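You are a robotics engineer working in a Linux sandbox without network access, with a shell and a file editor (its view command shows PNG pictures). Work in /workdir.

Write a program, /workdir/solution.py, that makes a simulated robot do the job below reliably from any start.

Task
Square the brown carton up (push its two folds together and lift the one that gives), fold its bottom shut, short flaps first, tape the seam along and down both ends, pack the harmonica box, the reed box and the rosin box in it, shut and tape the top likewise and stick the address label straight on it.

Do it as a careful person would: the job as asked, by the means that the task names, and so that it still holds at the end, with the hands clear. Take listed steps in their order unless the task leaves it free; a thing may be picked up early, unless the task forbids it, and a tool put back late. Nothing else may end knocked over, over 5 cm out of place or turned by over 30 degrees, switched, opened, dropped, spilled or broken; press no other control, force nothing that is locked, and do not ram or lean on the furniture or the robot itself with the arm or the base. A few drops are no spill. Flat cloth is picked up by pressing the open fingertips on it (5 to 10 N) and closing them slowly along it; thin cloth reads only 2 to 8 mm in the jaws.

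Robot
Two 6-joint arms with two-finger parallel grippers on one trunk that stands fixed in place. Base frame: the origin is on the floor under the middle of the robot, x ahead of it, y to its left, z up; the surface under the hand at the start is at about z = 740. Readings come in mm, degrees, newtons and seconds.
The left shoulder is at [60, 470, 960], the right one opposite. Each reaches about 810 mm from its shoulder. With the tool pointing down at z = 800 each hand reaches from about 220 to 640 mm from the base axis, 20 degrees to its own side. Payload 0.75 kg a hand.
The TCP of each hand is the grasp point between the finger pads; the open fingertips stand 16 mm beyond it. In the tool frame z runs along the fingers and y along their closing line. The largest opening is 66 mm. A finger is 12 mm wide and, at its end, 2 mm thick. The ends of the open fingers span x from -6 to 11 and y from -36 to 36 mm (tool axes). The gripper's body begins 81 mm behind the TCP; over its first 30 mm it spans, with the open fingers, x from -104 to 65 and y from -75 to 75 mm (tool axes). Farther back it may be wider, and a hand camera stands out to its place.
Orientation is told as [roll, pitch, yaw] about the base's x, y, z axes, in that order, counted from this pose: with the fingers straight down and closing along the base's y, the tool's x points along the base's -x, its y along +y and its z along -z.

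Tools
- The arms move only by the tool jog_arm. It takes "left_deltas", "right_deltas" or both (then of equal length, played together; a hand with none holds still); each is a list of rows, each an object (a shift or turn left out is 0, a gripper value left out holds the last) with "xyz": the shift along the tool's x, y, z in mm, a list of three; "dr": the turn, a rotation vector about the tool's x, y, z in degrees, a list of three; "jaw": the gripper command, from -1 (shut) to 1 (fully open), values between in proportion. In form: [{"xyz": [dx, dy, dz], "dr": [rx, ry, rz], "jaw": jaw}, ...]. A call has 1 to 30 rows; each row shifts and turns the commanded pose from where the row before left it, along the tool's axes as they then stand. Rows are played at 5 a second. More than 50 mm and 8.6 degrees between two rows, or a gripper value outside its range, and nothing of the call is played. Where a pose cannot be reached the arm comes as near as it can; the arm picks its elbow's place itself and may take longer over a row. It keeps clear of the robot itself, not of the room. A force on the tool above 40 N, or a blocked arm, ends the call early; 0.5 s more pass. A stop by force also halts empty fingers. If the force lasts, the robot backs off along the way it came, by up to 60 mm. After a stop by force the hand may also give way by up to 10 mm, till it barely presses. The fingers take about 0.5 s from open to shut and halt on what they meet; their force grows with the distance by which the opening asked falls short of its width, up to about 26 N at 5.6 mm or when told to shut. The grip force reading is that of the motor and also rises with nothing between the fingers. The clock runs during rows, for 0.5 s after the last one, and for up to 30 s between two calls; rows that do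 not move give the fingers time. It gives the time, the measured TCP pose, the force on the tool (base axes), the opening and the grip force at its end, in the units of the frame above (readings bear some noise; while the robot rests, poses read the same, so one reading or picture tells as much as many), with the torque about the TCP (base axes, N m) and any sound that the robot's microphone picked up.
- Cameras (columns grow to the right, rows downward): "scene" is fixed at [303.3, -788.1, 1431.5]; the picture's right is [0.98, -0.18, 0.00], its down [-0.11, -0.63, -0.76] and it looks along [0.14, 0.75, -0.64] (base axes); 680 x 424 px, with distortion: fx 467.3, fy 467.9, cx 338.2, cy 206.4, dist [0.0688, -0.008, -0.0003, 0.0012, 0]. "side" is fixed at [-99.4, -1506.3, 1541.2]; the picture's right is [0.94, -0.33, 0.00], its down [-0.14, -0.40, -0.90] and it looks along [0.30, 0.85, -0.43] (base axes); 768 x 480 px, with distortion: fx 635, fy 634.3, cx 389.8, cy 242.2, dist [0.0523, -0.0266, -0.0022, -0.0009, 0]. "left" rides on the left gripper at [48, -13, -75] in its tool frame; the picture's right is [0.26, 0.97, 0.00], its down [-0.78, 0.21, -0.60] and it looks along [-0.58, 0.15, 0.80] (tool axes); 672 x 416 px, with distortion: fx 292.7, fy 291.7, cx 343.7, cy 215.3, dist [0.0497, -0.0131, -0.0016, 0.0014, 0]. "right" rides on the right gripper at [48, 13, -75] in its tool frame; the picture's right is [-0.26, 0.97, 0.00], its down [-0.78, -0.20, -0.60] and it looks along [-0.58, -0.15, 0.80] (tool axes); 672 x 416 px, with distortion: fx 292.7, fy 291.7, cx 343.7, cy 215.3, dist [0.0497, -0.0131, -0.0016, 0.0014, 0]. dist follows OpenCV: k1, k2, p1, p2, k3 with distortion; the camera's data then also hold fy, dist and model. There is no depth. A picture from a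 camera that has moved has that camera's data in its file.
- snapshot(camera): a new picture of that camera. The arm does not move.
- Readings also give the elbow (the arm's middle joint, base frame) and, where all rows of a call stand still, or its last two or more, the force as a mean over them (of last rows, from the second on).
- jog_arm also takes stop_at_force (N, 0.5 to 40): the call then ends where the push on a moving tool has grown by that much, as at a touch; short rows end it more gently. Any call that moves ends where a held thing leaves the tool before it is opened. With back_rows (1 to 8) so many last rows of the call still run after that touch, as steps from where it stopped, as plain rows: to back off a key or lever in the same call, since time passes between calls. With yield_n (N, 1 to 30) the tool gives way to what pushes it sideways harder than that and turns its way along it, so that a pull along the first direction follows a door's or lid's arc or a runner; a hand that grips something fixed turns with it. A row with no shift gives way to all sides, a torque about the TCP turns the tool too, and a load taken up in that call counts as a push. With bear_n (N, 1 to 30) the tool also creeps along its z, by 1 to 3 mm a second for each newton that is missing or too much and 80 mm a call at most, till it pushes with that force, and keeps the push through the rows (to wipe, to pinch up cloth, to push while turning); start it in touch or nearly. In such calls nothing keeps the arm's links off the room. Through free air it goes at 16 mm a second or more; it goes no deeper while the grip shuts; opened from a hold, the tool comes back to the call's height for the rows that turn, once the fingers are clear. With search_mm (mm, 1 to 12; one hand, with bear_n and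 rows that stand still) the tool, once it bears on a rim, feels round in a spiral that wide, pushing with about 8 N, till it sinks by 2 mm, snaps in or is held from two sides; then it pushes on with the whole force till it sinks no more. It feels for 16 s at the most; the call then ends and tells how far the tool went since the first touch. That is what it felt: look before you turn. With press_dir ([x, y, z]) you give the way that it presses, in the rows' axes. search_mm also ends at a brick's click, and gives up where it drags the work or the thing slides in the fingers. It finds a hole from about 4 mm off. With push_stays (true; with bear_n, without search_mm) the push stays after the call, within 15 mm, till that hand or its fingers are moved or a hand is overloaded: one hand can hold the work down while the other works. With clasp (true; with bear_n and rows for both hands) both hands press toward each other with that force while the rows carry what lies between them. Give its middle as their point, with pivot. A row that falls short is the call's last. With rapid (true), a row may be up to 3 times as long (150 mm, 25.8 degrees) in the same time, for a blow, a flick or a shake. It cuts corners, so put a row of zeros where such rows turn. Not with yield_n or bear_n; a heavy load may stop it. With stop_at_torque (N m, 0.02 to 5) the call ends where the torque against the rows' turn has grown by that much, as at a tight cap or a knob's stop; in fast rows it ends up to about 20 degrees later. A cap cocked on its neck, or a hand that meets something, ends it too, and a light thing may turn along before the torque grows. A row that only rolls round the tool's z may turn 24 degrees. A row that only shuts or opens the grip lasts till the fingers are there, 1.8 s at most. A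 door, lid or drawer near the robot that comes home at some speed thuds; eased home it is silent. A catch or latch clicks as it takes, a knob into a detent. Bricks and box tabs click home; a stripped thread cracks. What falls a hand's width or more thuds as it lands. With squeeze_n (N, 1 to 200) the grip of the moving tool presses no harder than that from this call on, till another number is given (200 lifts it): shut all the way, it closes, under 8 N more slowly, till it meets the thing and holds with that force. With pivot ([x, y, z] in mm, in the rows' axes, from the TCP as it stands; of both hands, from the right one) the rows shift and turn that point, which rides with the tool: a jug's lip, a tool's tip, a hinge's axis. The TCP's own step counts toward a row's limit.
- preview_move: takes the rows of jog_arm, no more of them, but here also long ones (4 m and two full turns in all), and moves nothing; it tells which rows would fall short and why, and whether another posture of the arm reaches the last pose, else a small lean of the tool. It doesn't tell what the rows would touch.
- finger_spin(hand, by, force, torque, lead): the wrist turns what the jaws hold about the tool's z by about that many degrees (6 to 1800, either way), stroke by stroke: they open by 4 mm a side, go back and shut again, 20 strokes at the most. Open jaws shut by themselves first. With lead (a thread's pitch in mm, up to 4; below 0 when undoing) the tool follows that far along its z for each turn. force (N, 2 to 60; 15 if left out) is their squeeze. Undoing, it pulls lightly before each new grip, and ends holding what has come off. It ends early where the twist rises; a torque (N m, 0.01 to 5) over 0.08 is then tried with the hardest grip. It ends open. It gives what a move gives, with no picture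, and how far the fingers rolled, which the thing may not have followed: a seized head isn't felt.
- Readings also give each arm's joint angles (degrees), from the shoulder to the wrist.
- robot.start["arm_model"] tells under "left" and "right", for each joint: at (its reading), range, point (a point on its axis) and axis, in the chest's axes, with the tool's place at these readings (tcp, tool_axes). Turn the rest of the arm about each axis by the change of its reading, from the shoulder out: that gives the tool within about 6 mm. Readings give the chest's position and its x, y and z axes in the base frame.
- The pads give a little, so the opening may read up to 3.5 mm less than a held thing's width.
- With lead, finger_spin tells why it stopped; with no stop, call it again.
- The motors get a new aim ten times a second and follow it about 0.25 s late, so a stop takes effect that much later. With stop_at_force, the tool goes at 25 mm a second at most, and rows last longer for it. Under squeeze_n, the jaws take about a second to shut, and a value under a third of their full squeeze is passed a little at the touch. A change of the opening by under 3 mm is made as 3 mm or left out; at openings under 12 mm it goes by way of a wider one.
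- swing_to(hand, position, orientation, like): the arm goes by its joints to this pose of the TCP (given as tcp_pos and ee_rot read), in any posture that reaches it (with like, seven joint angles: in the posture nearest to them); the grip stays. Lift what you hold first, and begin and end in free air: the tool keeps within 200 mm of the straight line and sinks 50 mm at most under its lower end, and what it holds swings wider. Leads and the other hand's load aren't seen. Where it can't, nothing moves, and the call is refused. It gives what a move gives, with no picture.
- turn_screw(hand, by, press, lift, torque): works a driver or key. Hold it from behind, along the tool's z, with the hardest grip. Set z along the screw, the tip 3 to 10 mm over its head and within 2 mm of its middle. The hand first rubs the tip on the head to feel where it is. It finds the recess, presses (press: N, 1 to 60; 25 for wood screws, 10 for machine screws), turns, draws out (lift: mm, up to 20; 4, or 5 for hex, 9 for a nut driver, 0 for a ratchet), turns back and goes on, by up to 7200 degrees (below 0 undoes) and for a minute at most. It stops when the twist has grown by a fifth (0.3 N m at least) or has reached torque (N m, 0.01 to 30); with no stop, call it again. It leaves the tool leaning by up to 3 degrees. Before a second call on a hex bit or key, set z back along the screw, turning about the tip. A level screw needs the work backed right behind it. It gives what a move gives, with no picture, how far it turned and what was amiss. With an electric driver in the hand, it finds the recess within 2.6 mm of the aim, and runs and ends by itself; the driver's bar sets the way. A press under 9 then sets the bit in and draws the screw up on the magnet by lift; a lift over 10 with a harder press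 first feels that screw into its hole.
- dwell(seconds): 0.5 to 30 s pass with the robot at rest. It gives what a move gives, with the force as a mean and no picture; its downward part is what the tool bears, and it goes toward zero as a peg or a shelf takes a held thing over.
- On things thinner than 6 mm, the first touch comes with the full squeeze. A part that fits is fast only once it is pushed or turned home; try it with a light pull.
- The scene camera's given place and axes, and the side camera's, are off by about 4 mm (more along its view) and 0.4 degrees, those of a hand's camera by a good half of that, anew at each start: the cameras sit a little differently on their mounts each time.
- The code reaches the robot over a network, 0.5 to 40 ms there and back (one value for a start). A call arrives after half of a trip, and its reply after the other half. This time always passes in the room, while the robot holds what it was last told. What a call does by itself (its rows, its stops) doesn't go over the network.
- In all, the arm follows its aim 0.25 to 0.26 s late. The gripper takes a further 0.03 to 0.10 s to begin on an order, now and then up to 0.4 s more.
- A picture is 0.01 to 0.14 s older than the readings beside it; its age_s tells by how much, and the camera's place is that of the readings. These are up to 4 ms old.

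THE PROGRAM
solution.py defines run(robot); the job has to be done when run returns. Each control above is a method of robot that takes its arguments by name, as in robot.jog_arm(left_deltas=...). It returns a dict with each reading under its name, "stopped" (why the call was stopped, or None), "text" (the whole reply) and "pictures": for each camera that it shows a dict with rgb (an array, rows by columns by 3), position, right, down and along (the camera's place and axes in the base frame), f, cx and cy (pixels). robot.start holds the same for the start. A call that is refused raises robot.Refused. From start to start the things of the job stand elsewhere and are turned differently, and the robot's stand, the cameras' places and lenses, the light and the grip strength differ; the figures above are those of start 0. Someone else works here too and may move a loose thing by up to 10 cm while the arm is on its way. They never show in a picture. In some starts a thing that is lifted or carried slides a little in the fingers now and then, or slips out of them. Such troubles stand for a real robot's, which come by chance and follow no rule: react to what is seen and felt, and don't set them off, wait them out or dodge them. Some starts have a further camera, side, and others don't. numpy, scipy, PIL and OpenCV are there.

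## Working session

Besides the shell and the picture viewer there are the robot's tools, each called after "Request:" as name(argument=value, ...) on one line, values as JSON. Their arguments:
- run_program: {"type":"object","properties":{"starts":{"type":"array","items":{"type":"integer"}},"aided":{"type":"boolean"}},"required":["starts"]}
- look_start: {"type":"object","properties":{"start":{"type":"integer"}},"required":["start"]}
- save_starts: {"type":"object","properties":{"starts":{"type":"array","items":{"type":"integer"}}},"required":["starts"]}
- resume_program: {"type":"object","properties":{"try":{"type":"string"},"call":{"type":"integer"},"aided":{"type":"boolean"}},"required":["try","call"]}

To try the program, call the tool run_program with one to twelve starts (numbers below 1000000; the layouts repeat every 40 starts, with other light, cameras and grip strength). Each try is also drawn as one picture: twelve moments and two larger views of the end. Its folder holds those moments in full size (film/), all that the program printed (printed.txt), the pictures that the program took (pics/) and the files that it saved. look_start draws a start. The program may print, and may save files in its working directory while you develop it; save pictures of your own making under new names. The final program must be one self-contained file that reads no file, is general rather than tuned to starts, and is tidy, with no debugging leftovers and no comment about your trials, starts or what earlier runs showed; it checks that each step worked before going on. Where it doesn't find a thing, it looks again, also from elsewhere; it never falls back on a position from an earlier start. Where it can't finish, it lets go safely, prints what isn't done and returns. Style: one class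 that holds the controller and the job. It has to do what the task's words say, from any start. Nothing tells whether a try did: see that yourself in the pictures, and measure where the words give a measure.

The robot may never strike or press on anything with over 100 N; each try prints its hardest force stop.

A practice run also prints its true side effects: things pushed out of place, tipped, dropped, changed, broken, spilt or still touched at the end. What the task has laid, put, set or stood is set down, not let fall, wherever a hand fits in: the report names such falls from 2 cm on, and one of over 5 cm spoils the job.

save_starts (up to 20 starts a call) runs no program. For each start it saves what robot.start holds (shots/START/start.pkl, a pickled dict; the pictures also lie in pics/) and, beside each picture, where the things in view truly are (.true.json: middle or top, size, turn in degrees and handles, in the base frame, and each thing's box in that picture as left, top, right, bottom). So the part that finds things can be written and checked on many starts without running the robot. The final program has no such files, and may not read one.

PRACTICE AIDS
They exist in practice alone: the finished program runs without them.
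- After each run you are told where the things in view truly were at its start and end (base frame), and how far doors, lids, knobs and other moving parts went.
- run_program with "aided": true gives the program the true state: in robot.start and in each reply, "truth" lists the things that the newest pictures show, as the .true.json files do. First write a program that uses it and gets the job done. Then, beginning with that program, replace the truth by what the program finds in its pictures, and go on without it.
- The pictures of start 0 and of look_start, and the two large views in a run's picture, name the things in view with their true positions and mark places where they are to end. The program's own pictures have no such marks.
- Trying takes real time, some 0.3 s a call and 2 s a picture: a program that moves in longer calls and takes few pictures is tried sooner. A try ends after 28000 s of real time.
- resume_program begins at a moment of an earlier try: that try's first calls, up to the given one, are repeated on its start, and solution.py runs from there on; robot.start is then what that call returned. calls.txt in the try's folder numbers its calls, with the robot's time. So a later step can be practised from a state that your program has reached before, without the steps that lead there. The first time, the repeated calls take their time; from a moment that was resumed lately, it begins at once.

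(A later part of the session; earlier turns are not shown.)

```bash
cd /workdir && cat work/src/40_plan.py
```

```text
    # ---- Making room

    def spot(self, wish, reaches, overhang):
        """The carton's place near wish that is on the table, clear of the feeder and within reaches of the two shoulders."""
        rim = rim_of(LENGTH, BREADTH, (20, 75))

        def merit(by):
            balls = carried(shifted(wish, by), rim)
            rooms = (balls[:, 0].min() - max(self.edge - overhang, 205),
                     room_between(balls, self.room["label"] + self.room["clutter"]) - 20,
                     *[reach - np.linalg.norm((wish[0] + by - SHOULDER[hand])[:2]) for hand, reach in zip(HANDS, reaches)])
            return -np.sum(np.minimum(rooms, 0) ** 2) - 0.5 * np.linalg.norm(by)

        return shifted(wish, max((vec(x, y, 0) for x in range(-48, 90, 4) for y in range(-40, 72, 4)), key=merit))

    def folding_place(self):
        return self.spot(level(374, -129, TABLE, -47), (678, 500), 35)

    def taping_place(self):
        return self.spot(level(378, -148, TABLE, -47), (700, 510), 35)

    def packing_place(self):
        return self.spot(level(335, -35, TABLE, -85), (568, 580), 15)

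    def squaring_room(self, flat):
        """How well the flat carton can be squared where flat puts it, with the small boxes out of the way; under 0 it can't."""
        checks = {"ignore": ("carton", "table", *ITEMS), "absent": ITEMS}
        fold = placed(flat, LEFT_FOLD)
        sweep = np.vstack([carried(fold, lattice(np.linspace(-137, 137, 7), np.linspace(-330, 20, 9), (75,), 0)),
                           carried(flat, rim_of(205, 137, (8,)))])
        room = min(room_between(sweep, self.obstacles(*checks["ignore"])) + 3, 28 - abs(wrap(yaw_of(flat) + 90)),
                   carried(flat, lattice((-215, 215), (-30,), (0,)))[:, 0].min() - self.edge)
        tube = placed(level(0, -235, BREADTH, -90), (ORIGIN[0], rx(90)))
        for hand, way, options in ((RIGHT, poking, [()]), (LEFT, stopping, [(90,), (-90,)]), (RIGHT, forking, [(90,), (-90,)]),
                                   (LEFT, lambda *hold: [on_tube(tube, *hold)], TUBE_HOLDS)):
            if room >= 0:
                room = min(room, self.best_score(hand, lambda *option: [placed(fold, pose) for pose in way(*option)], options,
                                                 gap=OPENING * (way is forking), **checks))
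        return room

    def squaring_place(self):
        """The flat carton's place if it can be squared there, else a near one at which it can, or None."""
        flat = self.things["carton"].frame
        if self.squaring_room(flat) > 0.5:
            return flat
        places = sorted(itertools.product(range(345, 461, 12), range(-310, -110, 12), (yaw_of(flat), *range(-106, -73, 4))),
                        key=lambda p: math.hypot(p[0] - 390, p[1] + 250, 2 * (p[2] + 90)) + 90 * (p[2] != yaw_of(flat)))
        best = 1.5, None
        for x, y, yaw in places:
            best = max(best, (self.squaring_room(level(x, y, TABLE, yaw)), level(x, y, TABLE, yaw)), key=lambda entry: entry[0])
            if best[0] > 5:
                break
        return best[1]

    def lies_flat(self):
        carton = self.things["carton"]
        return carton.shape is flat_shape or carton.shape is tube_shape and carton.extras[0] < 45

    def gun_room(self, grasp, frame=None):
        tool = placed(frame or self.things["gun"].frame, grasp)
        return self.best_score(RIGHT, lambda: [shifted(tool, 80 * UP), tool], ignore=("gun",), gap=50)

    def moving_grasp(self, *frames):
        """A grasp with which the gun can be taken or laid at all of frames, or None."""
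        return next((grasp for least in (3, 0) for grasp in MOVING_GRASPS
                     if all(self.gun_room(grasp, frame) > least for frame in frames)), None)

    def move_gun_aside(self):
        """Lays the gun where it can be taken for taping and leaves room to square the carton."""
        gun = self.things["gun"]
        for x, y in sorted(itertools.product(range(-30, 121, 30), range(0, -181, -30)), key=lambda by: math.hypot(*by)):
            aside = level(*self.home[0] + (x, y, 0), min(yaw_of(self.home), 15))
            self.register("gun", moved(gun, aside))
            fits = (room_between(carried(aside, GUN), self.room["clutter"]) > 10 and self.gun_room(TAPING_GRASP) > 5
                    and self.moving_grasp(gun.frame, aside) and (not self.lies_flat() or self.squaring_place()))
            self.register("gun", gun)
            if fits:
                return self.move_gun(aside)
        raise RuntimeError("there is no other place for the gun")

    def zones(self, flat):
        """The parts of the table that the work needs, if the carton is squared where flat puts it."""
        return (blocks(flat, ((-80, 0, 0), (590, 300, 100))) + blocks(self.things["carton"].frame, ((0, 0, 0), (440, 300, 100)))
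                + blocks(self.folding_place(), ((0, 0, 0), (340, 260, 100)))
                + blocks(self.packing_place(), ((-60, 0, 0), (470, 260, 100))))

    def park(self, name, zones):
        """Sets a small box down on the table at the left, outside zones."""
        known = self.things[name]

        def free(frame, gap):
            box, with_fingers = footprint(known, frame), footprint(known, frame, 22)
            return (box[:, 0].min() > self.edge + 5 and box[:, 1].max() < self.end - 5 and room_between(box, zones) > 10
                    and room_between(with_fingers, self.obstacles("table", name)) > gap)

        spots = sorted(itertools.product(range(260, 580, 10), range(160, 440, 10), (0, 90)),
                       key=lambda p: math.hypot(p[0] - 290, 3 * (p[1] - 280)) + p[2])
        frames = [level(x, y, TABLE + known.extras[2] / 2, yaw) for x, y, yaw in spots]
        spot = next((frame for gap in (32, 16) for frame in frames if free(frame, gap)), None)
        if spot is None:
            raise RuntimeError(f"there is no room for the {name}")
        self.carry(name, [[placed(spot, level(0, 0, up, about)) for up in (60, 0)] for about in (0, 180)])

    def flat_room(self, *frames):
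        """The room that the flat carton has, up to 20 mm, when it is slid from each of frames to the next."""
        frames = [frame for pair in zip(frames, frames[1:]) for frame in between(*pair, 5)[1:]]
        balls = np.vstack([carried(frame, rim_of(205, 137, (8,))) for frame in frames])
        return min(room_between(balls, self.obstacles("carton", "table", "shelf")),
                   room_between(balls, self.room["clutter"]) - 40, balls[:, 0].min() - 90,
                   min(frame[0][0] for frame in frames) - self.edge - 70, 20)

    def slide_flat(self, goal):
        """Slides the flat carton to goal. If it has to be turned, both hands do this on the way where there is most room."""
        start = self.things["carton"].frame
        spots = rim_of(180, 112, (10,))[:, :3]

        def room(via):
            turning = between((via, start[1]), (via, goal[1]), 3)
            reach = max(min(math.dist(spot[:2], SHOULDER[LEFT][:2]) for spot in frame[0] + spots @ frame[1].T if spot[0] > 235)
                        for frame in turning)
            return min(self.flat_room(start, *turning, goal), 2 * (615 - reach))

        if apart(start, goal)[1] > 1:
            via = max((start[0] + by for by in SLIDES),
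                      key=lambda via: room(via) - 0.03 * (2 * np.linalg.norm(via - start[0]) + np.linalg.norm(via - goal[0])))
            if room(via) < -2 or self.cramped:
                for _ in range(7):
                    self.swivel_flat(goal)
            else:
                if np.linalg.norm(via - start[0]) > 10:
                    self.drag("carton", (via, start[1]), [10 * UP])
                for turned in between((via, start[1]), (via, goal[1]), math.ceil(apart(start, goal)[1] / 32) + 1)[1:]:
                    self.drag("carton", turned, spots[::3], HANDS)
        flat = self.things["carton"].frame
        if self.squaring_room(flat) < 2:
            self.drag("carton", (goal[0], flat[1]), [10 * UP])

    def swivel_flat(self, goal):
        """Turns the flat carton toward goal with one hand: dragged by a corner, it trails round a point beyond its middle."""
        about = np.clip(wrap(yaw_of(goal) - yaw_of(self.things["carton"].frame)), -24, 24)

        def swivelled(flat, corner):
            return placed(placed(flat, level(*-0.6 * corner[:2], 0, about)), level(*0.6 * corner[:2], 0, 0))

        def merit(option):
            start = self.things["carton"].frame
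            via, corner = shifted(start, option[0]), option[1]
            frames = via, swivelled(via, corner)
            inside = min(carried(frame, np.array([(*corner, 0)]))[0, 0] for frame in frames) - self.edge - 20
            return min(self.flat_room(start, *frames), inside) - 0.03 * np.linalg.norm(option[0]) - 2 * option[0].any()

        def best(slides, least):
            for by, corner in sorted(itertools.product(slides, lattice((-180, 180), (-112, 112), (10,))[:, :3]),
                                     key=merit, reverse=True):
                via = shifted(self.things["carton"].frame, by)
                if self.best_score(RIGHT, lambda *hold: self.dragging(RIGHT, via, swivelled(via, corner), corner, *hold),
                                   drag_holds(0, 13), ignore=("carton",)) > least:
                    return by.any(), via, corner
            raise RuntimeError("no corner of the carton is within reach")

        if abs(about) > 4:
            slid, via, corner = best(SLIDES, 10)
            if slid:
                self.drag("carton", via, [10 * UP])
                _, via, corner = best([0 * UP], 0)
            self.drag("carton", swivelled(via, corner), [corner])

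    def dragging(self, hand, start, goal, spot, tilt, roll):
        """A hand's poses for dragging a thing from start to goal by a spot on it. Two hands take opposite spots."""
        tool, carton = lean(heading(start[0] - SHOULDER[hand]), tilt, roll), self.things["carton"]
        rise = (60 + 150 * sin(carton.extras[0]) if carton.shape is tube_shape else 60) * UP
        poses = [tip_at(frame[0] + frame[1] @ (spot * (SIDE[hand], SIDE[hand], 1)), tool) for frame in between(start, goal, 4)]
        return [shifted(poses[0], rise), *poses, shifted(poses[-1], rise)]

    def drag_alone(self, name, goal, spots):
        """Drags a thing to goal by the first of spots that one of the hands can follow. Tells whether one can."""
        start = self.things[name].frame
        for holds, spot, hand in itertools.product((drag_holds(0, 13), drag_holds(20)), spots, HANDS[::-1]):
            if not self.holds[hand] and self.best_score(hand, lambda *hold: self.dragging(hand, start, goal, spot, *hold),
                                                        holds, ignore=(name,)) > 0:
                self.drag(name, goal, [spot], (hand,), holds)
                return True
        return False

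    def drag(self, name, goal, spots, hands=(RIGHT,), holds=drag_holds(0, 13)):
        """Slides a thing to goal with the shut fingertips of one hand or both pressed on it, and looks where it has got to."""
        known = self.things[name]
        if len(hands) == 1:
            self.clear_for(*hands)
        self.grip({hand: 0 for hand in hands})
        ways, _ = self.ready(lambda hand, *option: self.dragging(hand, known.frame, goal, *option),
                             {hand: holds for hand in hands}, [(spot,) for spot in spots], ignore=(name,))
        self.confirm(name)
        self.follow(part(ways, 1, 2), step=8)
        self.follow({hand: wiping(hand, ways[hand][1:-1]) for hand in hands}, step=7, hold=1)
        self.settle({hand: (vec(*ways[hand][-2][0][:2], self.goal(hand)[0][2]), None) for hand in hands}, 3, (1, 1, 0))
        self.show("dragged")
        self.follow(part(ways, -2), step=10)
        self.locate(name, moved(known, goal), known, hands=HANDS if name == "carton" else hands)
```

```bash
cd /workdir && cat work/src/90_job.py && cat work/dry.py && cat runs/085_start221/printed.txt | cut -c1-200 | head -40
```

```text
    # ---- The job

    def next_step(self):
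        """What is to be done next as the things were last seen: its name, a method and its arguments. None when all is done."""
        carton = self.things["carton"]
        if self.things["gun"].shape is overturned_shape:
            return "turn the gun back over", self.right_gun
        if self.lies_flat():
            flat = self.squaring_place()
            if flat is None or self.gun_room(TAPING_GRASP) < 1:
                return "move the gun aside", self.move_gun_aside
            zones = self.zones(flat)
            for name in sorted(ITEMS, key=lambda name: (self.tried.count(f"put the {name} aside"), -ITEMS[name][1])):
                if room_between(footprint(self.things[name], self.things[name].frame), zones) < 0:
                    return f"put the {name} aside", self.park, name, zones
            if flat is not carton.frame:
                return "slide the flat carton clear", self.slide_flat, flat
        if self.lies_flat() or carton.shape is tube_shape and carton.extras[0] < 80:
            return "square the carton", self.square_up
        if carton.shape is tube_shape:
            return ("push the carton within reach", self.push_tube) if self.cramped else ("stand the carton up", self.stand_up)
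        end = "top" if carton.shape is upright_shape else "bottom"
        if f"tape the {end}" not in self.done:
            return self.closing_step(end)
        if end == "bottom":
            return "turn the carton over", self.turn_over
        for hand in HANDS:
            if self.holds[hand] == "label":
                return "lay the label on", self.stick_label, hand
        if "lay the label on" not in self.done:
            return "take the label", self.take_label
        if "press the label down" not in self.done:
            return "press the label down", self.press_label
        if any(apart(self.things["gun"].frame, self.home) > (20, 12)):
            return "put the gun back", self.move_gun, self.home
        return None

    def closing_step(self, end):
        """The next step with the carton standing and this end of it up."""
        carton = self.things["carton"]
        near, right, far, left, *shear = carton.extras
        aim, place, leeway = "taping", self.taping_place(), vec(11, 4, 3.5)
        if min(near, far) < 22:
            aim, place, leeway = "folding", self.packing_place() if end == "top" else self.folding_place(), vec(35, 9, 3.5)
        moving = f"move the carton for {aim} its {end}"
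        leeway *= 0.15 if self.cramped else 1.6 if moving in self.done else 1
        if any(vec(*apart(carton.frame, place), abs(sum(shear))) > leeway) and min(near, far) < 75:
            return moving, self.tow, place
        for name in ITEMS:
            if end == "top" and f"pack the {name}" not in self.done:
                return f"pack the {name}", self.pack, name
        if min(right, left) < 75:
            return f"fold the short {end} flaps", self.fold_short
        for name, side, angle in (("far", 1, far), ("near", -1, near)):
            if angle < 22:
                return f"fold the {name} {end} flap", self.fold_long, side
        if self.gun_room(TAPING_GRASP) < 0.5:
            return "move the gun aside", self.move_gun_aside
        return f"tape the {end}", self.tape, f"cover the {end} seam"

    def work(self):
        """Takes step after step. After one has failed it lets go, looks afresh and goes on from what it sees."""
        step = "look the table over", self.survey
        while step:
            name, method, *arguments = step
            if self.tried.count(name) == (15 if method == self.recover else 5):
                raise RuntimeError(f"it didn't manage to {name}")
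            self.tried.append(name)
            self.stage(name)
            try:
                method(*arguments)
                self.done.add(name)
                self.cramped &= method == self.recover
                step = self.next_step()
            except RuntimeError as trouble:
                print(f"Couldn't {name}: {trouble}.")
                self.note("TROUBLE", trouble)
                self.cramped |= "reach" in str(trouble)
                step = ("recover", self.recover) if self.home else step

    def recover(self):
        """Lets go, and looks for the carton and for the thing that was being handled."""
        self.let_go()
        self.review()
        name, carton = self.handled, self.things["carton"]
        if name == "gun":
            self.locate_gun(self.things[name].frame)
        elif name and not (carton.shape is upright_shape and max(carton.extras) < 20 and self.is_packed(name)):
            self.locate(name, *[small_box(name, self.things[name].frame, height) for height in ITEMS[name][::-1]], hands=(LEFT,))
        self.handled = None

    def let_go(self):
        """Takes the hands off the work, and puts back the gun or the box that they hold."""
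        for hand in HANDS[::-1]:
            name, pose = self.holds[hand], self.pose(hand)
            if name and name != "label":
                self.grip({hand: 0})
                if self.gap(hand) < 12:
                    under = placed(pose, seen_from(self.grasp[hand], ORIGIN))
                    self.register(name, moved(self.things[name],
                                              level(*under[0][:2], self.things[name].frame[0][2], yaw_of(under))))
                    self.unload(hand)
            if not self.holds[hand] and self.gap(hand) < 56:
                self.grip({hand: self.gap(hand) + 10}, squeeze_n=200)
            for away in (shifted(backed(pose, 40), 30 * UP), shifted(pose, 40 * UP), backed(pose, 30)):
                if self.chain({hand: [away]}, self.aimed, 8, 5):
                    self.go(hand, away, step=8)
                    break
        for hand in HANDS:
            if self.holds[hand] not in (None, "label"):
                self.put_back(hand)

    def finish(self):
        """Does the job and takes the hands away. Where it can't finish, it lets go and tells what isn't done."""
        try:
            self.work()
        except RuntimeError as trouble:
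            print(f"Giving up, as {trouble}. Not done: {', '.join(step for step in JOB if step not in self.done)}.")
            with contextlib.suppress(RuntimeError):
                self.let_go()
        for hand in HANDS:
            with contextlib.suppress(RuntimeError):
                self.travel(hand, REST)


def run(robot):
    Packer(robot).finish()
import sys,os; os.makedirs('/tmp/dry%d'%os.getpid(),exist_ok=True); os.chdir('/tmp/dry%d'%os.getpid()); sys.path.insert(0,'/workdir/work')
from dev import *
L=pickle.load(open('/workdir/work/layouts.pkl','rb'))
def setup(i,cls=Dry):
    b=cls(FakeRobot(i)); b.notes=[]; l=L[i]; f='/workdir/work/surv_%d.pkl'%i
    if os.path.exists(f):
        d=pickle.load(open(f,'rb')); l={**l,**d['frames']}; b.edge=d['edge']; b.room['clutter']=d['room']['clutter']
    else:
        b.edge=min(l['edge'],295)-3; b.room['clutter']=block((b.edge+440+200,-280,880),(400,480,280))
    b.end=max(l['left'],385); b.home=l['gun']
    b.register('carton',thing(flat_shape,'brown',level(*l['carton'][0][:2],TABLE,yaw_of(l['carton']))))
    b.register('gun',thing(gun_shape,'blue',l['gun'])); b.register('label',thing(label_shape,'white',l['label']))
    for n in ITEMS: b.register(n,small_box(n,l[n],ITEMS[n][2]))
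    for h in HANDS: b.aimed[h]=REST.copy()
    b.rng=np.random.default_rng([NOISE,i])
    if NOISE: b.edge+=6*b.rng.integers(-1,2)
    b.call('x')
    return b
if __name__=='__main__':
  for i in eval(sys.argv[1]):
    t0=time.time(); b=setup(i)
    try: b.work(); r='OK'
    except Exception as e: r='FAIL at %s: %s'%(b.at,e)+('' if type(e) is Exception else traceback.format_exc()[-600:])
    sc=[int(n.split('score ')[1].split('.')[0]) for n in b.notes if 'score ' in n]
    print(i,r,'t=%.0f calls %d cpu %.0f'%(b.last['clock'],b.n,time.time()-t0),'min score',str(min(sc or [0])),flush=True)
    for k,n in enumerate(b.notes):
        if n.startswith('TROUBLE'): print('   ',i,[m for m in b.notes[:k] if m.startswith('==')][-1][3:],'->',n[8:50])
    if len(sys.argv)>2: print('\n'.join(b.notes))
    elif r!='OK': print('\n'.join('     '+n[:230] for n in b.notes[-7:] if 'WHY' in n))
Couldn't put the harmonica box aside: no hand finds a way to move the harmonica box.
Couldn't put the harmonica box aside: no hand finds a way to move the harmonica box.
Couldn't put the harmonica box aside: no hand finds a way to move the harmonica box.
Couldn't put the harmonica box aside: no hand finds a way to move the harmonica box.
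Couldn't put the harmonica box aside: no hand finds a way to move the harmonica box.
Giving up, as it didn't manage to put the harmonica box aside. Not done: square the carton, fold the short bottom flaps, tape the bottom, turn the carton over, pack the harmonica box, pack the reed bo
```

View /workdir/runs/085_start221/pics/000_scene.png

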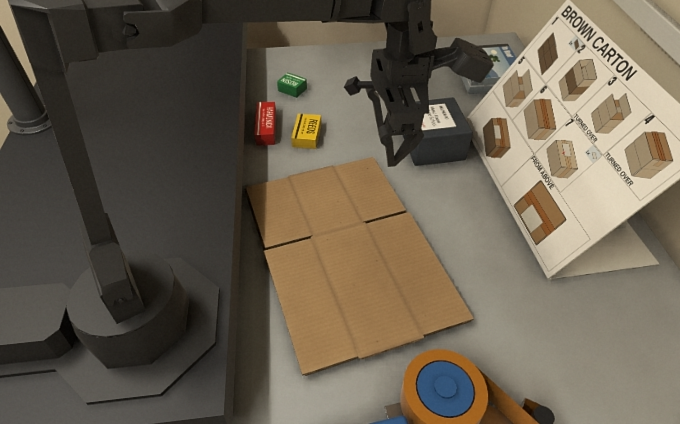

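```bash
cd /workdir && ls runs/085_start221/ runs/085_start221/pics | head -40; cat work/src/20_ctl.py
```

```text
runs/085_start221/:
calls.txt
film
film.png
pics
printed.txt
solution.py

runs/085_start221/pics:
000_left.json
000_left.png
000_right.json
000_right.png
000_scene.json
000_scene.png
000_side.json
000_side.png
007_left.json
007_left.png
009_left.json
009_left.png
014_left.json
014_left.png
017_left.json
017_left.png
021_left.json
021_left.png
024_left.json
024_left.png
026_left.json
026_left.png
031_right.json
031_right.png
035_right.json
035_right.png
037_right.json
037_right.png
041_right.json
041_right.png
044_right.json


class Packer:
    """Drives the two arms, finds the things in the pictures and does the job."""

    def __init__(self, robot):
        self.robot = robot
        self.last = dict(robot.start)
        self.random = np.random.default_rng(0)
        self.offset = {h: np.zeros(6) for h in HANDS}  # true joint angles minus read ones
        self.shift = {h: np.zeros(3) for h in HANDS}  # the shoulder's true place minus its given one
        self.bias = {h: np.zeros(6) for h in HANDS}  # where the joints rest beyond what sag() tells
        self.play = {h: np.zeros(6) for h in HANDS}  # the way each joint last moved
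        self.burden = {h: (0, np.zeros(3)) for h in HANDS}  # the weight that a hand carries, and its middle
        self.aimed = {h: self.joints(h) for h in HANDS}
        self.command = {h: forward(h, self.drive(h, self.aimed[h], 0)) for h in HANDS}
        self.anchored = {h: False for h in HANDS}  # whether the robot is known to hold self.command
        self.load = {h: np.zeros((0, 4)) for h in HANDS}  # what a hand carries, as balls
        self.mount = {h: seen_from(self.pose(h), camera_pose(robot.start["pictures"][h])) for h in HANDS}
        self.skew = {camera: np.zeros(6) for camera in robot.start["pictures"]}  # how each camera is off its given pose
        self.grey = {}  # the table's colour in each camera
        self.things = {}
        self.hoped = []  # how the carton may be after the step in hand
        self.tried, self.done = [], set()  # the steps that have been begun, and those that have been taken
        self.holds = {h: None for h in HANDS}  # the name of what a hand carries
        self.grasp = {}  # a hand's pose in the frame of what it carries
        self.handled = None  # the name of the loose thing that the step in hand is about
        self.cramped = False  # whether the last step failed for want of reach
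        self.heard = []  # the sounds so far
        self.home = None  # where the gun belongs
        self.edge, self.end = None, None  # the x of the table's near edge, and the y of its left end
        self.room = {"table": block((500, 0, TABLE - 200), (2000, 3000, 400)),
                     "shelf": block((-100, 0, 690), (566, 1300, 288)),
                     "wall": block((500, 900, 1000), (3000, 500, 2000))}

    # ---- Moving the arms

    def call(self, name, **arguments):
        reply = getattr(self.robot, name)(**arguments)
        self.last.update(reply)
        self.heard += " ".join(re.findall("heard: (.*)", reply["text"])).replace(",", " ").split()
        return reply

    def joints(self, hand):
        return np.delete(vec(*self.last[hand + "_joint angles"]), 2) + self.offset[hand]

    def pose(self, hand):
        """Where the tool is: its reading, corrected by what the pictures have told of the arm."""
        q = self.joints(hand)
        (p0, axes0), (p1, axes1) = forward(hand, q - self.offset[hand]), shifted(forward(hand, q), self.shift[hand])
        roll, pitch, yaw = self.last[hand + "_ee_rot"]
        return self.last[hand + "_tcp_pos"] + p1 - p0, axes1 @ axes0.T @ rz(yaw) @ ry(pitch) @ rx(roll) @ DOWN

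    def goal(self, hand):
        return shifted(forward(hand, self.aimed[hand]), self.shift[hand])

    def postures(self, hand, pose):
        return inverse(hand, shifted(pose, -self.shift[hand]))

    def miss(self, hand):
        """How far something keeps the tool from its goal."""
        return self.pose(hand)[0] - self.goal(hand)[0]

    def gap(self, hand):
        return self.last[hand + "_finger_gap"]

    def drive(self, hand, q, play):
        """The joint command under which the arm comes to rest at q."""
        weight, middle = self.burden[hand]
        return (q - self.offset[hand] - self.bias[hand] - sag(hand, q) + FRICTION_LAG * play
                + give(hand, q, weight * UP, middle))

    def play_joints(self, paths, hold=0, **options):
        """Plays equally long lists of joint angles, one a hand."""
        paths = {h: list(qs) + [qs[-1]] * hold for h, qs in paths.items()}
        for first in range(0, len(next(iter(paths.values()))), 30):
            rows = {hand: [] for hand in paths}
            for hand, qs in paths.items():
                for q in qs[first:first + 30]:
                    self.play[hand] = np.clip(self.play[hand] + (q - self.aimed[hand]) * 4, -1, 1)
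                    step, axes = seen_from(self.command[hand], forward(hand, self.drive(hand, q, self.play[hand])))
                    row = vec(step, turn_between(np.eye(3), axes))
                    row /= max(1, *np.linalg.norm(row, axis=1) / ROW_LIMITS)
                    rows[hand].append({"xyz": row[0].tolist(), "dr": row[1].tolist()})
                    self.command[hand], self.aimed[hand] = placed(self.command[hand], (row[0], turn(row[1]))), q
            self.jog(rows, **options)

    def jog(self, rows, **options):
        """Plays rows, a list a hand. Raises if the robot stops them."""
        try:
            stopped = self.call("jog_arm", **{hand + "_deltas": rows[hand] for hand in rows}, **options)["stopped"]
        except self.robot.Refused as refusal:
            stopped = str(refusal)
        if stopped:
            for hand in rows:
                self.aimed[hand], self.play[hand], self.anchored[hand] = self.joints(hand), np.zeros(6), False
                self.command[hand] = forward(hand, self.drive(hand, self.aimed[hand], 0))
            raise RuntimeError("a move was stopped: " + stopped)

    def chain(self, ways, begin, step, angle):
        """Joint angles, a list a hand, from begin along lists of poses in straight lines and small steps. Also gives
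        the places of the poses in these lists. None where a pose can't be reached without a jump."""
        paths, marks = {h: [begin[h]] for h in ways}, [0]
        for k in range(len(next(iter(ways.values())))):
            starts = {h: forward(h, paths[h][-1]) for h in ways}
            moves = {h: (ways[h][k][0] - self.shift[h] - p, turn_between(axes, ways[h][k][1])) for h, (p, axes) in starts.items()}
            full = 1 / math.ceil(max(max(np.linalg.norm(d) / step, np.linalg.norm(w) / angle, 1) - 1e-6
                                     for d, w in moves.values()))
            done, stride = 0, full
            while done < 1 - 1e-6:
                share, found = min(done + stride, 1), {}
                for h, (p, axes) in starts.items():
                    pose = p + share * moves[h][0], axes @ turn(share * moves[h][1])
                    found[h] = next((q for q in inverse(h, pose) if np.abs(q - paths[h][-1]).max() < 2 * angle + 4), None)
                if any(q is None for q in found.values()):
                    stride /= 2
                    if stride < full / 10:
                        return None
                    continue
                done, stride = share, min(2 * stride, full)
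                for h in ways:
                    paths[h].append(found[h])
            marks.append(len(paths[h]) - 1)
        return paths, marks

    def follow(self, ways, step=20, angle=5, **options):
        """Takes one hand or both along lists of poses in straight lines."""
        found = self.chain(ways, self.aimed, step, angle)
        if not found:
            raise RuntimeError("a pose is out of reach")
        if len(found[1]) > 1:
            self.play_joints({h: path[1:] for h, path in found[0].items()}, **options)

    def go(self, hand, *poses, **options):
        self.follow({hand: poses}, **options)

    def nudge(self, hand, by, **options):
        self.go(hand, shifted(self.goal(hand), by), **options)

    def settle(self, poses, rounds=2, axes=(1, 1, 1)):
        """Brings the tools' points to those of these poses, along the base's axes named, by aiming beyond them."""
        for _ in range(rounds):
            lacks = {h: (pose[0] - self.pose(h)[0]) * axes for h, pose in poses.items()}
            if max(np.linalg.norm(lack) for lack in lacks.values()) < 1:
                break
            aims = {h: np.clip(self.goal(h)[0] + lacks[h], pose[0] - 20, pose[0] + 20) for h, pose in poses.items()}
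            self.follow({h: [shifted(self.goal(h), (aims[h] - self.goal(h)[0]) * axes)] for h in poses}, step=6, hold=1)

    def grip(self, gaps, **options):
        """Sets the opening of one hand or both."""
        self.jog({hand: [{"jaw": 2 * gap / OPENING - 1}] * 3 for hand, gap in gaps.items()}, **options)

    def learn(self, hand):
        """In free air: takes what the arm is off its goal into the next commands."""
        self.bias[hand] += 0.6 * np.clip(self.joints(hand) - self.aimed[hand], -3, 3)

    def swing(self, hand, target):
        """In free air: moves the arm by its joints, and so sets its command outright, which rows only add to."""
        q = self.drive(hand, target, self.play[hand])
        position, axes = forward(hand, q)
        angles = Rotation.from_matrix(axes @ DOWN.T).as_euler("xyz", degrees=True)
        try:
            reply = self.call("swing_to", hand=hand, position=position.tolist(), orientation=angles.tolist(),
                              like=np.insert(q, 2, 0).tolist())
        except self.robot.Refused as refusal:
            self.note("swing refused", refusal)
            return False
        self.aimed[hand], self.command[hand], self.anchored[hand] = target, (position, axes), not reply["stopped"]
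        return True

    def adopt(self, hand):
        """Goes on from where the arm is, after it has failed to follow."""
        self.aimed[hand], self.play[hand], self.anchored[hand] = self.joints(hand), np.zeros(6), False
        if not self.swing(hand, self.aimed[hand]):
            raise RuntimeError(f"the {hand} arm doesn't follow")

    # ---- Keeping clear of things

    def balls(self, hand, q, gap=None):
        """The arm and what it carries as balls (x, y, z, radius) in the base frame."""
        (tcp, axes), elbow, wrist, _ = linkage(hand, q)
        opened = vec(0, (self.gap(hand) if gap is None else gap) / 2, 0, 0)
        jaws = [(piece + opened) * (1, side, 1, 1) for piece in (FINGER, KNUCKLE) for side in (1, -1)]
        tool = carried((tcp, axes), np.vstack([*jaws, GRIPPER, self.load[hand]]))
        links = np.vstack([np.linspace(wrist, elbow, 7), np.linspace(elbow, SHOULDER[hand], 6)[1:]])
        return np.vstack([tool, np.column_stack([links, np.full(len(links), 45)])]) + (*self.shift[hand], 0)

    def clearance(self, hand, q, ignore=(), other=None, fingers=True, gap=None):
        """The least distance from the arm to the room, to its own upper part and to the other arm's balls."""
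        balls = self.balls(hand, q, gap)[0 if fingers else 2 * len(FINGER):]
        column = [(*SHOULDER[h][:2], z, 85) for h in HANDS for z in (860, 930)]
        return min(room_between(balls, self.obstacles(*ignore)), distance(balls[:-12], np.vstack([balls[-5:], column])) - 10,
                   math.inf if other is None else distance(balls, other) - 10)

    def obstacles(self, *ignore):
        return [box for name, boxes in self.room.items() if name not in ignore for box in boxes]

    def other_arm(self, hand):
        return self.balls(OTHER[hand], self.aimed[OTHER[hand]])

    def route(self, hand, target):
        """The legs, as pairs of joint angles, of a way through free air to target."""
        start, other = self.aimed[hand], self.other_arm(hand)
        ends = [(forward(hand, q)[0], self.clearance(hand, q, other=other) - 3) for q in (start, target)]

        def clear(q):
            tcp = forward(hand, q)[0]
            need = min([30] + [room + 0.15 * np.linalg.norm(tcp - place) for place, room in ends])
            return self.clearance(hand, q, other=other) >= need

        def free(a, b):
            path = [q for leg in legs(a, b) for q in strides(hand, *leg)]
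            return all(clear(q) for q in path[3::4]) and all(clear(q) for q in path)

        def exits(q):
            poses = [shifted(backed(forward(hand, q), back), rise * UP)
                     for back, rise in ((0, 60), (50, 30), (0, 150), (80, 100))]
            return ([c for pose in poses for c in inverse(hand, pose) if np.abs(c - q).max() < 60]
                    + [vec(q[0], -15, 110, *q[3:]), vec(15, -25, 115, *q[3:])])

        def halfways(share):
            q, line = start + share * (target - start), ends[0][0] + share * (ends[1][0] - ends[0][0])
            poses = [(line + by, forward(hand, q)[1]) for by in itertools.product((-70, 0, 60), (0,), (0, 60, 120))]
            return [c for pose in poses for c in inverse(hand, pose) if np.abs(c - q).max() < 60]

        def cost(a, b):
            height = forward(hand, (a + b) / 2)[0][2] - TABLE if heavy else 100
            return 20 + np.abs((b - a) * (2, 2, 1.5, 1, 1, 0.7)).max() * height / 100 + 60 * (a[4] * b[4] < 0)

        heavy = self.holds[hand] == "gun"  # it is carried low
        nodes, fresh, known = [start, target], exits(start) + exits(target), {}
        fresh += [q for share in (0.2, 0.4, 0.6, 0.8) if heavy for q in halfways(share)]
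        for spread in np.linspace(1, 3, 6):
            nodes += [q for q in fresh if slack(q) > 5 and abs(q[4]) > 14 and clear(q)]
            costs = np.array([[cost(a, b) for b in nodes] for a in nodes])
            while True:
                for edge, fine in known.items():
                    costs[edge] *= fine
                before = dijkstra(costs, indices=0, return_predecessors=True)[1]
                if before[1] < 0:
                    break
                edges = [(before[1], 1)]
                while edges[0][0]:
                    edges.insert(0, (before[edges[0][0]], edges[0][0]))
                for i, j in edges:
                    if (i, j) not in known:
                        known[i, j] = known[j, i] = free(nodes[i], nodes[j])
                    if not known[i, j]:
                        break
                else:
                    return [leg for i, j in edges for leg in legs(nodes[i], nodes[j])]
            fresh = [start + self.random.random() * (target - start) + vec(0, -12, -8, 0, 0, 0)
                     + spread * self.random.normal(0, (12, 12, 12, 25, 25, 25)) for _ in range(25)]
        raise RuntimeError(f"the {hand} arm finds no free way")

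    def travel(self, hand, target):
        """Takes the arm through free air to these joint angles."""
        for _ in range(3):
            for straightens, group in itertools.groupby(self.route(hand, target), lambda leg: leg[0][4] * leg[1][4] < 0):
                path = [q for leg in group for q in strides(hand, *leg)]
                if not straightens:
                    self.play_joints({hand: path})
                elif not self.swing(hand, path[-1]):
                    self.flip_aloft(hand, path[-1][3:])
                    break
                if np.abs(self.joints(hand) - path[-1]).max() > 12:
                    self.note("astray", self.joints(hand), path[-1])
                    self.adopt(hand)
                    break
            else:
                if not self.anchored[hand]:
                    self.swing(hand, target)
                self.learn(hand)
                return
        raise RuntimeError(f"the {hand} arm doesn't get where it is sent")

    def flip_aloft(self, hand, wrist):
        """Takes the wrist through its straight posture to these angles high over the table, where a stray arm hits nothing."""
        self.travel(hand, vec(*REST[:3], *self.aimed[hand][3:]))
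        if not self.swing(hand, vec(*REST[:3], *wrist)):
            self.play_joints({hand: strides(hand, self.aimed[hand], vec(*REST[:3], *wrist))})
            self.adopt(hand)

    def rate(self, hand, poses, ignore=(), gap=None, other=None, absent=()):
        """The best way to hold the arm along poses, as a score and the joint angles at each; under 0 it won't do."""
        ways = [(-1000, [self.aimed[hand]])]
        for first in self.postures(hand, poses[0]) if all(self.postures(hand, pose) for pose in poses) else ():
            found = self.chain({hand: poses[1:]}, {hand: first}, 60, 15)
            if not found:
                continue
            path = found[0][hand]
            score = min(min(slack(q) - 4, abs(q[4]) - 10, (q[2] - 26) * 0.7, 25) for q in path)
            if score > 0:
                room = min(self.clearance(hand, q, ignore, other, False, gap) for q in path)
                score = min(score, room - 3, self.clearance(hand, first, absent, other, True, gap) - 5)
            ways.append((score, [path[k] for k in found[1]]))
        return max(ways, key=lambda way: self.handiness(hand, *way))

    def handiness(self, hand, score, path):
        """A score, raised a little if the arm hasn't far to go."""
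        return score + (score > 0) * 10 / (1 + np.abs(path[0] - self.aimed[hand]).max() / 100)

    def best_score(self, hand, way, options=((),), **checks):
        return max((self.rate(hand, way(*option), **checks)[0] for option in options), default=-1)

    def ready(self, way, options, common=((),), **checks):
        """Takes one arm or both to the beginning of those poses way(hand, *common option, *own option) that suit them
        best and keep them apart. Gives these poses and their options, by hands."""
        def rated(hand, shared):
            other = self.other_arm(hand) if len(options) == 1 else None
            entries = [(*self.rate(hand, way(hand, *shared, *own), other=other, **checks), (*shared, *own))
                       for own in options[hand]]
            return [SimpleNamespace(hand=hand, score=self.handiness(hand, score, path), first=path[0], option=option,
                                    balls=[self.balls(hand, q) for q in path])
                    for score, path, option in sorted(entries, key=lambda entry: -self.handiness(hand, *entry[:2]))[:8]
                    if score >= 0]

        def merit(plans):
            rooms = [distance(a, b) - 5 for a, b in zip(plans[0].balls, plans[1].balls)] if plans[1:] else []
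            return min([plan.score for plan in plans] + rooms) + 0.01 * sum(plan.score for plan in plans)

        choices = [plans for shared in common for plans in itertools.product(*[rated(hand, shared) for hand in options])]
        plans = max(choices, key=merit, default=None)
        if plans is None or merit(plans) < 0:
            raise RuntimeError("there is no room or reach for the next move")
        self.note("chosen", *[(plan.hand, plan.option) for plan in plans], "score %.0f" % merit(plans))
        if plans[1:] and self.clearance(plans[0].hand, plans[0].first, tuple(self.room), self.other_arm(plans[0].hand)) < 40:
            self.clear_for(plans[0].hand)
        for plan in plans:
            self.travel(plan.hand, plan.first)
        return {plan.hand: way(plan.hand, *plan.option) for plan in plans}, {plan.hand: plan.option for plan in plans}

    def ready_one(self, hand, way, options=((),), **checks):
        ways, chosen = self.ready(lambda _, *option: way(*option), {hand: list(options)}, **checks)
        return ways[hand], chosen[hand]

    def clear_for(self, hand):
        """Takes the other arm out of the way."""
        self.travel(OTHER[hand], REST)
```

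```bash
cd /workdir && cat work/dev.py | head -150; cat work/replay.py; cat work/t209.py
```

```text
import sys,os,pickle,time,traceback,glob
sys.path.insert(0,'/workdir/work')
os.system('cat %s/*.py > job_copy.py'%os.environ.get('SRC','/workdir/work/src')); sys.path.insert(0,os.getcwd())
from job_copy import *
import job_copy
np.set_printoptions(suppress=True,linewidth=200,precision=1)
LOG=open('log.txt','w')
def log(*a): print(*a,file=LOG,flush=True)
def fr(p): return '(%.0f,%.0f,%.0f)'%(*p[0][:2],yaw_of(p)) if p else 'NONE'
TN={'gun':'blue tape gun','label':'address label','carton':'brown carton','label on top':'address label'}
def true_frame(T,name,like):
    """true frame and extras of a thing, given the truth and the thing as believed"""
    t=T.get(TN.get(name,name))
    if not t: return None
    c=vec(*t['centre']); near=lambda yaw,per:yaw_of(like.frame)+wrap(yaw-yaw_of(like.frame),per); z=like.frame[0][2]
    if name=='gun': return level(*c[:2],z,t['yaw']),()
    if name.startswith('label'): return level(*c[:2],z,near(t['yaw']+90,180)),()
    if name in ITEMS: return level(*c[:2],z,near(t['yaw'],180)),like.extras
    now=lambda k:T.get(k,{}).get('now',np.nan)
    if like.shape is flat_shape: return level(*(c+rz(t['yaw'])@vec(85,0,0))[:2],z,t['yaw']),()
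    if like.shape is tube_shape: return level(*(c+rz(t['yaw'])@vec(85,0,0))[:2],z,t['yaw']),(np.nanmax([now('left wall'),now('right wall'),-1]),)
    yaw=near(t['yaw'],180); ax=rz(yaw); s=1 if (like.frame[0]-c)@ax[:,1]>0 else -1
    end='top' if like.shape is upright_shape else 'bottom'
    ab=('front','back')[::s]; lw=T.get('left wall') or T.get('left %s flap'%end); rw=T.get('right wall') or T.get('right %s flap'%end)
    lr=('left','right')
    if lw and (vec(*lw['centre'])-c)@ax[:,0]>0 or rw and (vec(*rw['centre'])-c)@ax[:,0]<0: lr=lr[::-1]
    return level(*(c+s*86.7*ax[:,1])[:2],z,yaw),tuple(now('%s %s flap'%(k,end)) for k in (ab[0],lr[1],ab[1],lr[0]))+(90-np.nanmax([now('left wall'),now('right wall'),-1]),)*(len(like.extras)-4)
class Dev(Packer):
    fix=True   # replace bad perception by the truth
    stop_at=None; quiet=False
    def __init__(s,robot,state=None):
        s.n=0; s.truth={}; s.k=0; s.ncase=0
        if state:
            super().__init__(FakeRobot(1)); s.robot=robot
            if not state.startswith('/'):
                r,n=state.split('/'); state=glob.glob(f'/workdir/runs/{r}*/{n}.pkl')[0]
            s.__dict__.update(pickle.load(open(state,'rb'))); s.resumed=True
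        else: super().__init__(robot); s.resumed=False
    def survey(s):
        if s.resumed: return
        t0=time.time(); super().survey(); log('SURVEY t=%.0f'%s.last['clock'],'edge',s.edge,s.end,'off',s.offset['left'],s.offset['right'],'real %.0f'%(time.time()-t0))
        for n,t in s.things.items(): s.compare('survey',n,t)
    def compare(s,tag,name,t):
        tf=true_frame(s.truth,name,t)
        if not tf: log('   ',tag,name,fr(t.frame),t.extras,'a%.2f'%t.agreement,'no truth'); return False
        e=vec(*(t.frame[0]-tf[0][0])[:2],wrap(yaw_of(t.frame)-yaw_of(tf[0]))); ee=t.extras-vec(*tf[1]); tr=s.truth[TN.get(name,name)]
        bad=np.abs(e).max()>7 or len(ee) and np.nanmax(np.abs(np.append(ee,0)))>9
        log('   ',tag,name,t.shape.__name__[:6] if name=='carton' else '',fr(tf[0]),vec(*tf[1]) if name=='carton' else '','err',e,ee.round() if name=='carton' else '','a%.2f'%t.agreement,'tilt',tr['tilt'],'BAD' if bad else '')
        if bad and s.fix: t.frame=tf[0]; t.extras=np.where(np.isnan(vec(*tf[1])),t.extras,vec(*tf[1]))
        return bad
    def save(s,name):
        d={k:v for k,v in s.__dict__.items() if k not in('robot','debug')}; d['last']={k:v for k,v in s.last.items() if k not in('pictures','truth')}
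        pickle.dump(d,open(name+'.pkl','wb'))
    def stage(s,name):
        s.k+=1; s.save('s%d'%s.k); log('== s%d #%d t=%.0f %s %s'%(s.k,s.n,s.last['clock'],time.strftime('%H:%M'),name))
        if s.stop_at and s.stop_at in name: raise SystemExit
    def call(s,name,**k):
        s.n+=1; r=super().call(name,**k)
        if r.get('stopped'): log('  STOP #%d'%s.n,r['stopped'][:160])
        for ln in r.get('text','').splitlines():
            if 'heard' in ln.lower() and ('snap' in ln or 'rip' not in ln): log('  SOUND #%d'%s.n,ln[:200])
        if name=='snapshot': s.truth.update({t['name'].replace('brown carton ',''):t for t in r.get('truth',[])})
        return r
    def snap(s,camera):
        v=super().snap(camera); v.n=s.n; v.sum=int(v.rgb.sum()); return v
    def identify(s,guesses,views,*a,**k):
        s.ncase+=1
        case=dict(guesses=[{**vars(g),'shape':g.shape.__name__} for g in guesses],views=s.dump_views(views),cal=s.cal(),truth=s.truth,name=s.seeking)
        pickle.dump(case,open('case%03d.pkl'%s.ncase,'wb'))
        r=super().identify(guesses,views,*a,**k); tag='case%d/%d'%(s.ncase,len(views))
        if r is None:
            log('   ',tag,s.seeking,'NOT FOUND')
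            if s.fix:
                g=guesses[0]; r=thing(g.shape,g.colour,g.frame,g.extras); s.compare('guess',s.seeking,r)
        else: s.compare(tag,s.seeking,r)
        return r
    def locate(s,name,*a,**k): s.seeking=name; s.truth={}; return super().locate(name,*a,**k)
    def glance(s,name,*a,**k): s.seeking=name; s.truth={}; return super().glance(name,*a,**k)
    def in_hand(s,hand,spread):
        s.truth={}; s.ncase+=1; name=s.holds[hand]; snaps=[]; snap=s.snap
        s.snap=lambda c:(snaps.append(snap(c)),snaps[-1])[1]
        try: g=super().in_hand(hand,spread)
        finally:
            del s.snap; t=s.truth.get(TN[name],{}); nominal=placed(s.pose(hand),seen_from(s.grasp[hand],ORIGIN))
            pickle.dump(dict(guesses=[dict(shape=s.things[name].shape.__name__,colour=s.things[name].colour,frame=nominal,extras=())],views=s.dump_views(snaps),cal=s.cal(),truth=s.truth,name=name,pose=s.pose(hand),spread=spread),open('case%03d.pkl'%s.ncase,'wb'))
        f=placed(s.pose(hand),seen_from(g,ORIGIN)); d=seen_from(nominal,f)
        log('    case%d in_hand'%s.ncase,name,'shift',d[0],'turn',turn_between(np.eye(3),d[1]),'fit',f[0],'tilt %.1f'%np.degrees(np.arccos(f[1][2,2])),'pitch %.1f'%np.degrees(np.arcsin(-f[1][2,0])),'truth',{k:v for k,v in t.items() if k in('centre','yaw','tilt')})
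        return g
    def dump_views(s,views): return [{k:v for k,v in vars(v).items() if k in('camera','told','distortion','focal','centre','read','n','sum')} for v in views]
    def cal(s): return {k:getattr(s,k) for k in('offset','shift','skew','grey')}
    def note(s,*a): log('  ',*a)
    def say(s,tag='',hs=HANDS):
        log(tag,'#%d'%s.n,*['%s p%s e%s F%s g%.1f'%(h[0].upper(),s.pose(h)[0].round().astype(int),s.miss(h).round().astype(int),np.round(s.last[h+'_force']).astype(int),s.gap(h)) for h in hs])
    def show(s,tag='',cams=('scene',),hs=HANDS):
        s.truth={}
        for c in cams: s.call('snapshot',camera=c if c in s.skew else 'scene')
        s.say(tag,hs); T=s.truth; c=T.get('brown carton',{})
        log('     carton',c.get('centre'),c.get('yaw'),c.get('tilt'),' '.join('%s=%d'%(''.join(w[0] for w in k.split()),t['now']) for k,t in sorted(T.items()) if 'now' in t and t['now'] and k!='back wall'),
            *[(k[:5],t['centre'],t['yaw'],t['tilt']) for k,t in T.items() if k.endswith(s.holds[LEFT] or '#') or k.endswith(s.holds[RIGHT] or s.handled or '#')])
    def roller(s,top,grasp):
        p,R=s.pose(RIGHT); r=p+R@((ROLLER-grasp[0])@grasp[1]); log('     roller',(r-top[0])@top[1],'heard',len(s.heard),set(s.heard))
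    def go_on(s):
        try: s.finish(); log('FINISHED t=%.0f'%s.last['clock'],'not done:',[j for j in JOB if j not in s.done])
        except SystemExit: log('STOPPED')
        except Exception: log('FAILED',traceback.format_exc()[-900:])
        s.show('end',('scene','side'))
class FakeRobot:
    Refused=KeyError
    def __init__(s,i=1): s.start=pickle.load(open(f'/workdir/shots/{i}/start.pkl','rb'))
def why(b,hand,poses,ignore=('carton',),other=None,gap=None,absent=()):
    out=[]
    if not all(inverse(hand,p) for p in poses): return 'unreach %s'%[(i,round(np.linalg.norm(p[0]-HAND*p[1][:,2]-SHOULDER[hand]))) for i,p in enumerate(poses) if not inverse(hand,p)]
    for first in inverse(hand,poses[0]):
        f=b.chain({hand:poses[1:]},{hand:first},60,15)
        if not f: out.append('jump'); continue
        P=np.array(f[0][hand]); names=list(b.room)
        cl={n:min(b.clearance(hand,q,[m for m in names if m!=n],None,False,gap) for q in P) for n in names if n not in ignore}
        cl['self']=min(b.clearance(hand,q,names,None,False,gap) for q in P)-.01
        if other is not None: cl['other']=min(b.clearance(hand,q,names,other,False,gap) for q in P)
        n=min(cl,key=cl.get)
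        out.append('q4 %d..%d q5 %d..%d q6 %d..%d q3>%d q2<%d %s %d first %d'%(P[:,3].min(),P[:,3].max(),P[:,4].min(),P[:,4].max(),P[:,5].min(),P[:,5].max(),P[:,2].min(),P[:,1].max(),n,cl[n],b.clearance(hand,first,absent,other,True,gap)))
    return out
def _ready(s,way,options,common=((),),**k):
    try: return Packer.ready(s,way,options,common,**k)
    except RuntimeError:
        for hand in options:
            kk={'ignore':(),'other':s.other_arm(hand) if len(options)==1 else None,**k}
            for o in sorted([(*c,*o) for c in common for o in options[hand]],key=lambda o:-s.rate(hand,way(hand,*o),**kk)[0])[:3]: s.note('WHY',hand,o,why(s,hand,way(hand,*o),**kk))
        raise
Dev.ready=_ready
NOISE=int(os.environ.get('NOISE',0))
class Dry(Dev):
    def call(s,name,**k):
        for h in HANDS:
            rows=k.get(h+'_deltas') or [{}]
            if 'jaw' in rows[-1]: s.last[h+'_finger_gap']=(rows[-1]['jaw']+1)*33
            q=s.aimed[h]-s.offset[h]; p,R=forward(h,q); s.last[h+'_joint angles']=np.insert(q,2,0); s.last[h+'_tcp_pos']=p
            s.last[h+'_ee_rot']=Rotation.from_matrix(R@DOWN.T).as_euler('xyz',degrees=True)
        s.last['clock']+=k.get('seconds',.5)+.2*max(len(k.get(h+'_deltas',[])) for h in HANDS); s.n+=1
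        s.heard+=['rip']*2
        return {'stopped':None}
    def swing(s,hand,target): s.aimed[hand]=target; return Packer.swing(s,hand,target)
    def note(s,*a):
        s.notes.append(' '.join(str(x) for x in a))
        if a[0]=='TROUBLE' and not NOISE: raise Exception(a[1])
    def stage(s,name): s.notes.append('== '+name); s.at=name
    def show(s,*a,**k): pass
    def roller(s,*a): pass
    def snap(s,c): return SimpleNamespace(camera='scene',told=(vec(0,0,2000),DOWN),distortion=[0]*5,focal=vec(1,1),centre=vec(1,1),likeness={c:np.ones((4,4),np.float32) for c in HUES},balanced=np.ones((4,4,3),np.float32))
    def survey(s): pass
from case import *
import json
def view(b,run,start,name,near=None):
    f=f'/workdir/runs/{run}_start{start}/pics/{name}'; p=json.load(open(f+'.json')); cam=name.split('_')[1]
    v=SimpleNamespace(camera=cam,told=camera_pose(p),distortion=p.get('dist',[0]*5),focal=vec(p['f'],p.get('fy',p['f'])),centre=vec(p['cx'],p['cy']),read=None,rgb=np.array(Image.open(f+'.png').convert('RGB')))
    if cam in HANDS:
        qs=inverse(cam,placed(v.told,seen_from(b.mount[cam],ORIGIN)))
        v.read=max(qs,key=lambda q:q[4])
    if cam in b.grey: b.balance(v)
    return v
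def rebuild(run,start):
    f=f'/workdir/work/re_{run}_{start}.pkl'
    b=Packer(FakeRobot(start%40)); b.note=lambda *a:None
    names=sorted([os.path.basename(x)[:-4] for x in glob.glob(f'/workdir/runs/{run}_start{start}/pics/*.png')],key=lambda n:int(n.split('_')[0]))
    b.names=names; b.skew={n.split('_')[1]:np.zeros(6) for n in names if n.startswith('000')}
    if os.path.exists(f): b.__dict__.update(pickle.load(open(f,'rb'))); return b
    sv=[n for n in names if not n.startswith('000')][:12+len(b.skew)]
    V=[view(b,run,start,n) for n in sv]; print(b.find_all(V)); b.map_table(V)
    pickle.dump({k:getattr(b,k) for k in('offset','shift','skew','grey','things','room','edge','end')},open(f,'wb')); return b
from replay import *
b=rebuild('083',209)
V=[view(b,'083',209,n) for n in ('429_left','431_right','432_scene','433_side')]
g=b.identify([thing(upright_shape,'brown',level(330,-25,TABLE+UPRIGHT,-87),(0,0,0,0))],V); print(fr(g.frame),g.extras,g.agreement)
for reg in (0,1):
    b.room.pop('carton',None)
    if reg: b.register('carton',g)
    for names in (('438_left','439_scene','440_side'),('442_left','443_scene','444_side'),('447_left','448_scene','449_side'),('419_left','420_scene','421_side'),('423_left','424_scene','425_side')):
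        V=[view(b,'083',209,n) for n in names]; t0=time.time()
        h=b.identify([small_box('harmonica box',level(305,345,0,90),hh) for hh in (30,40,115)],V)
        print(reg,names[0],h and (fr(h.frame),h.extras,round(h.agreement,2)),round(time.time()-t0,1))
```

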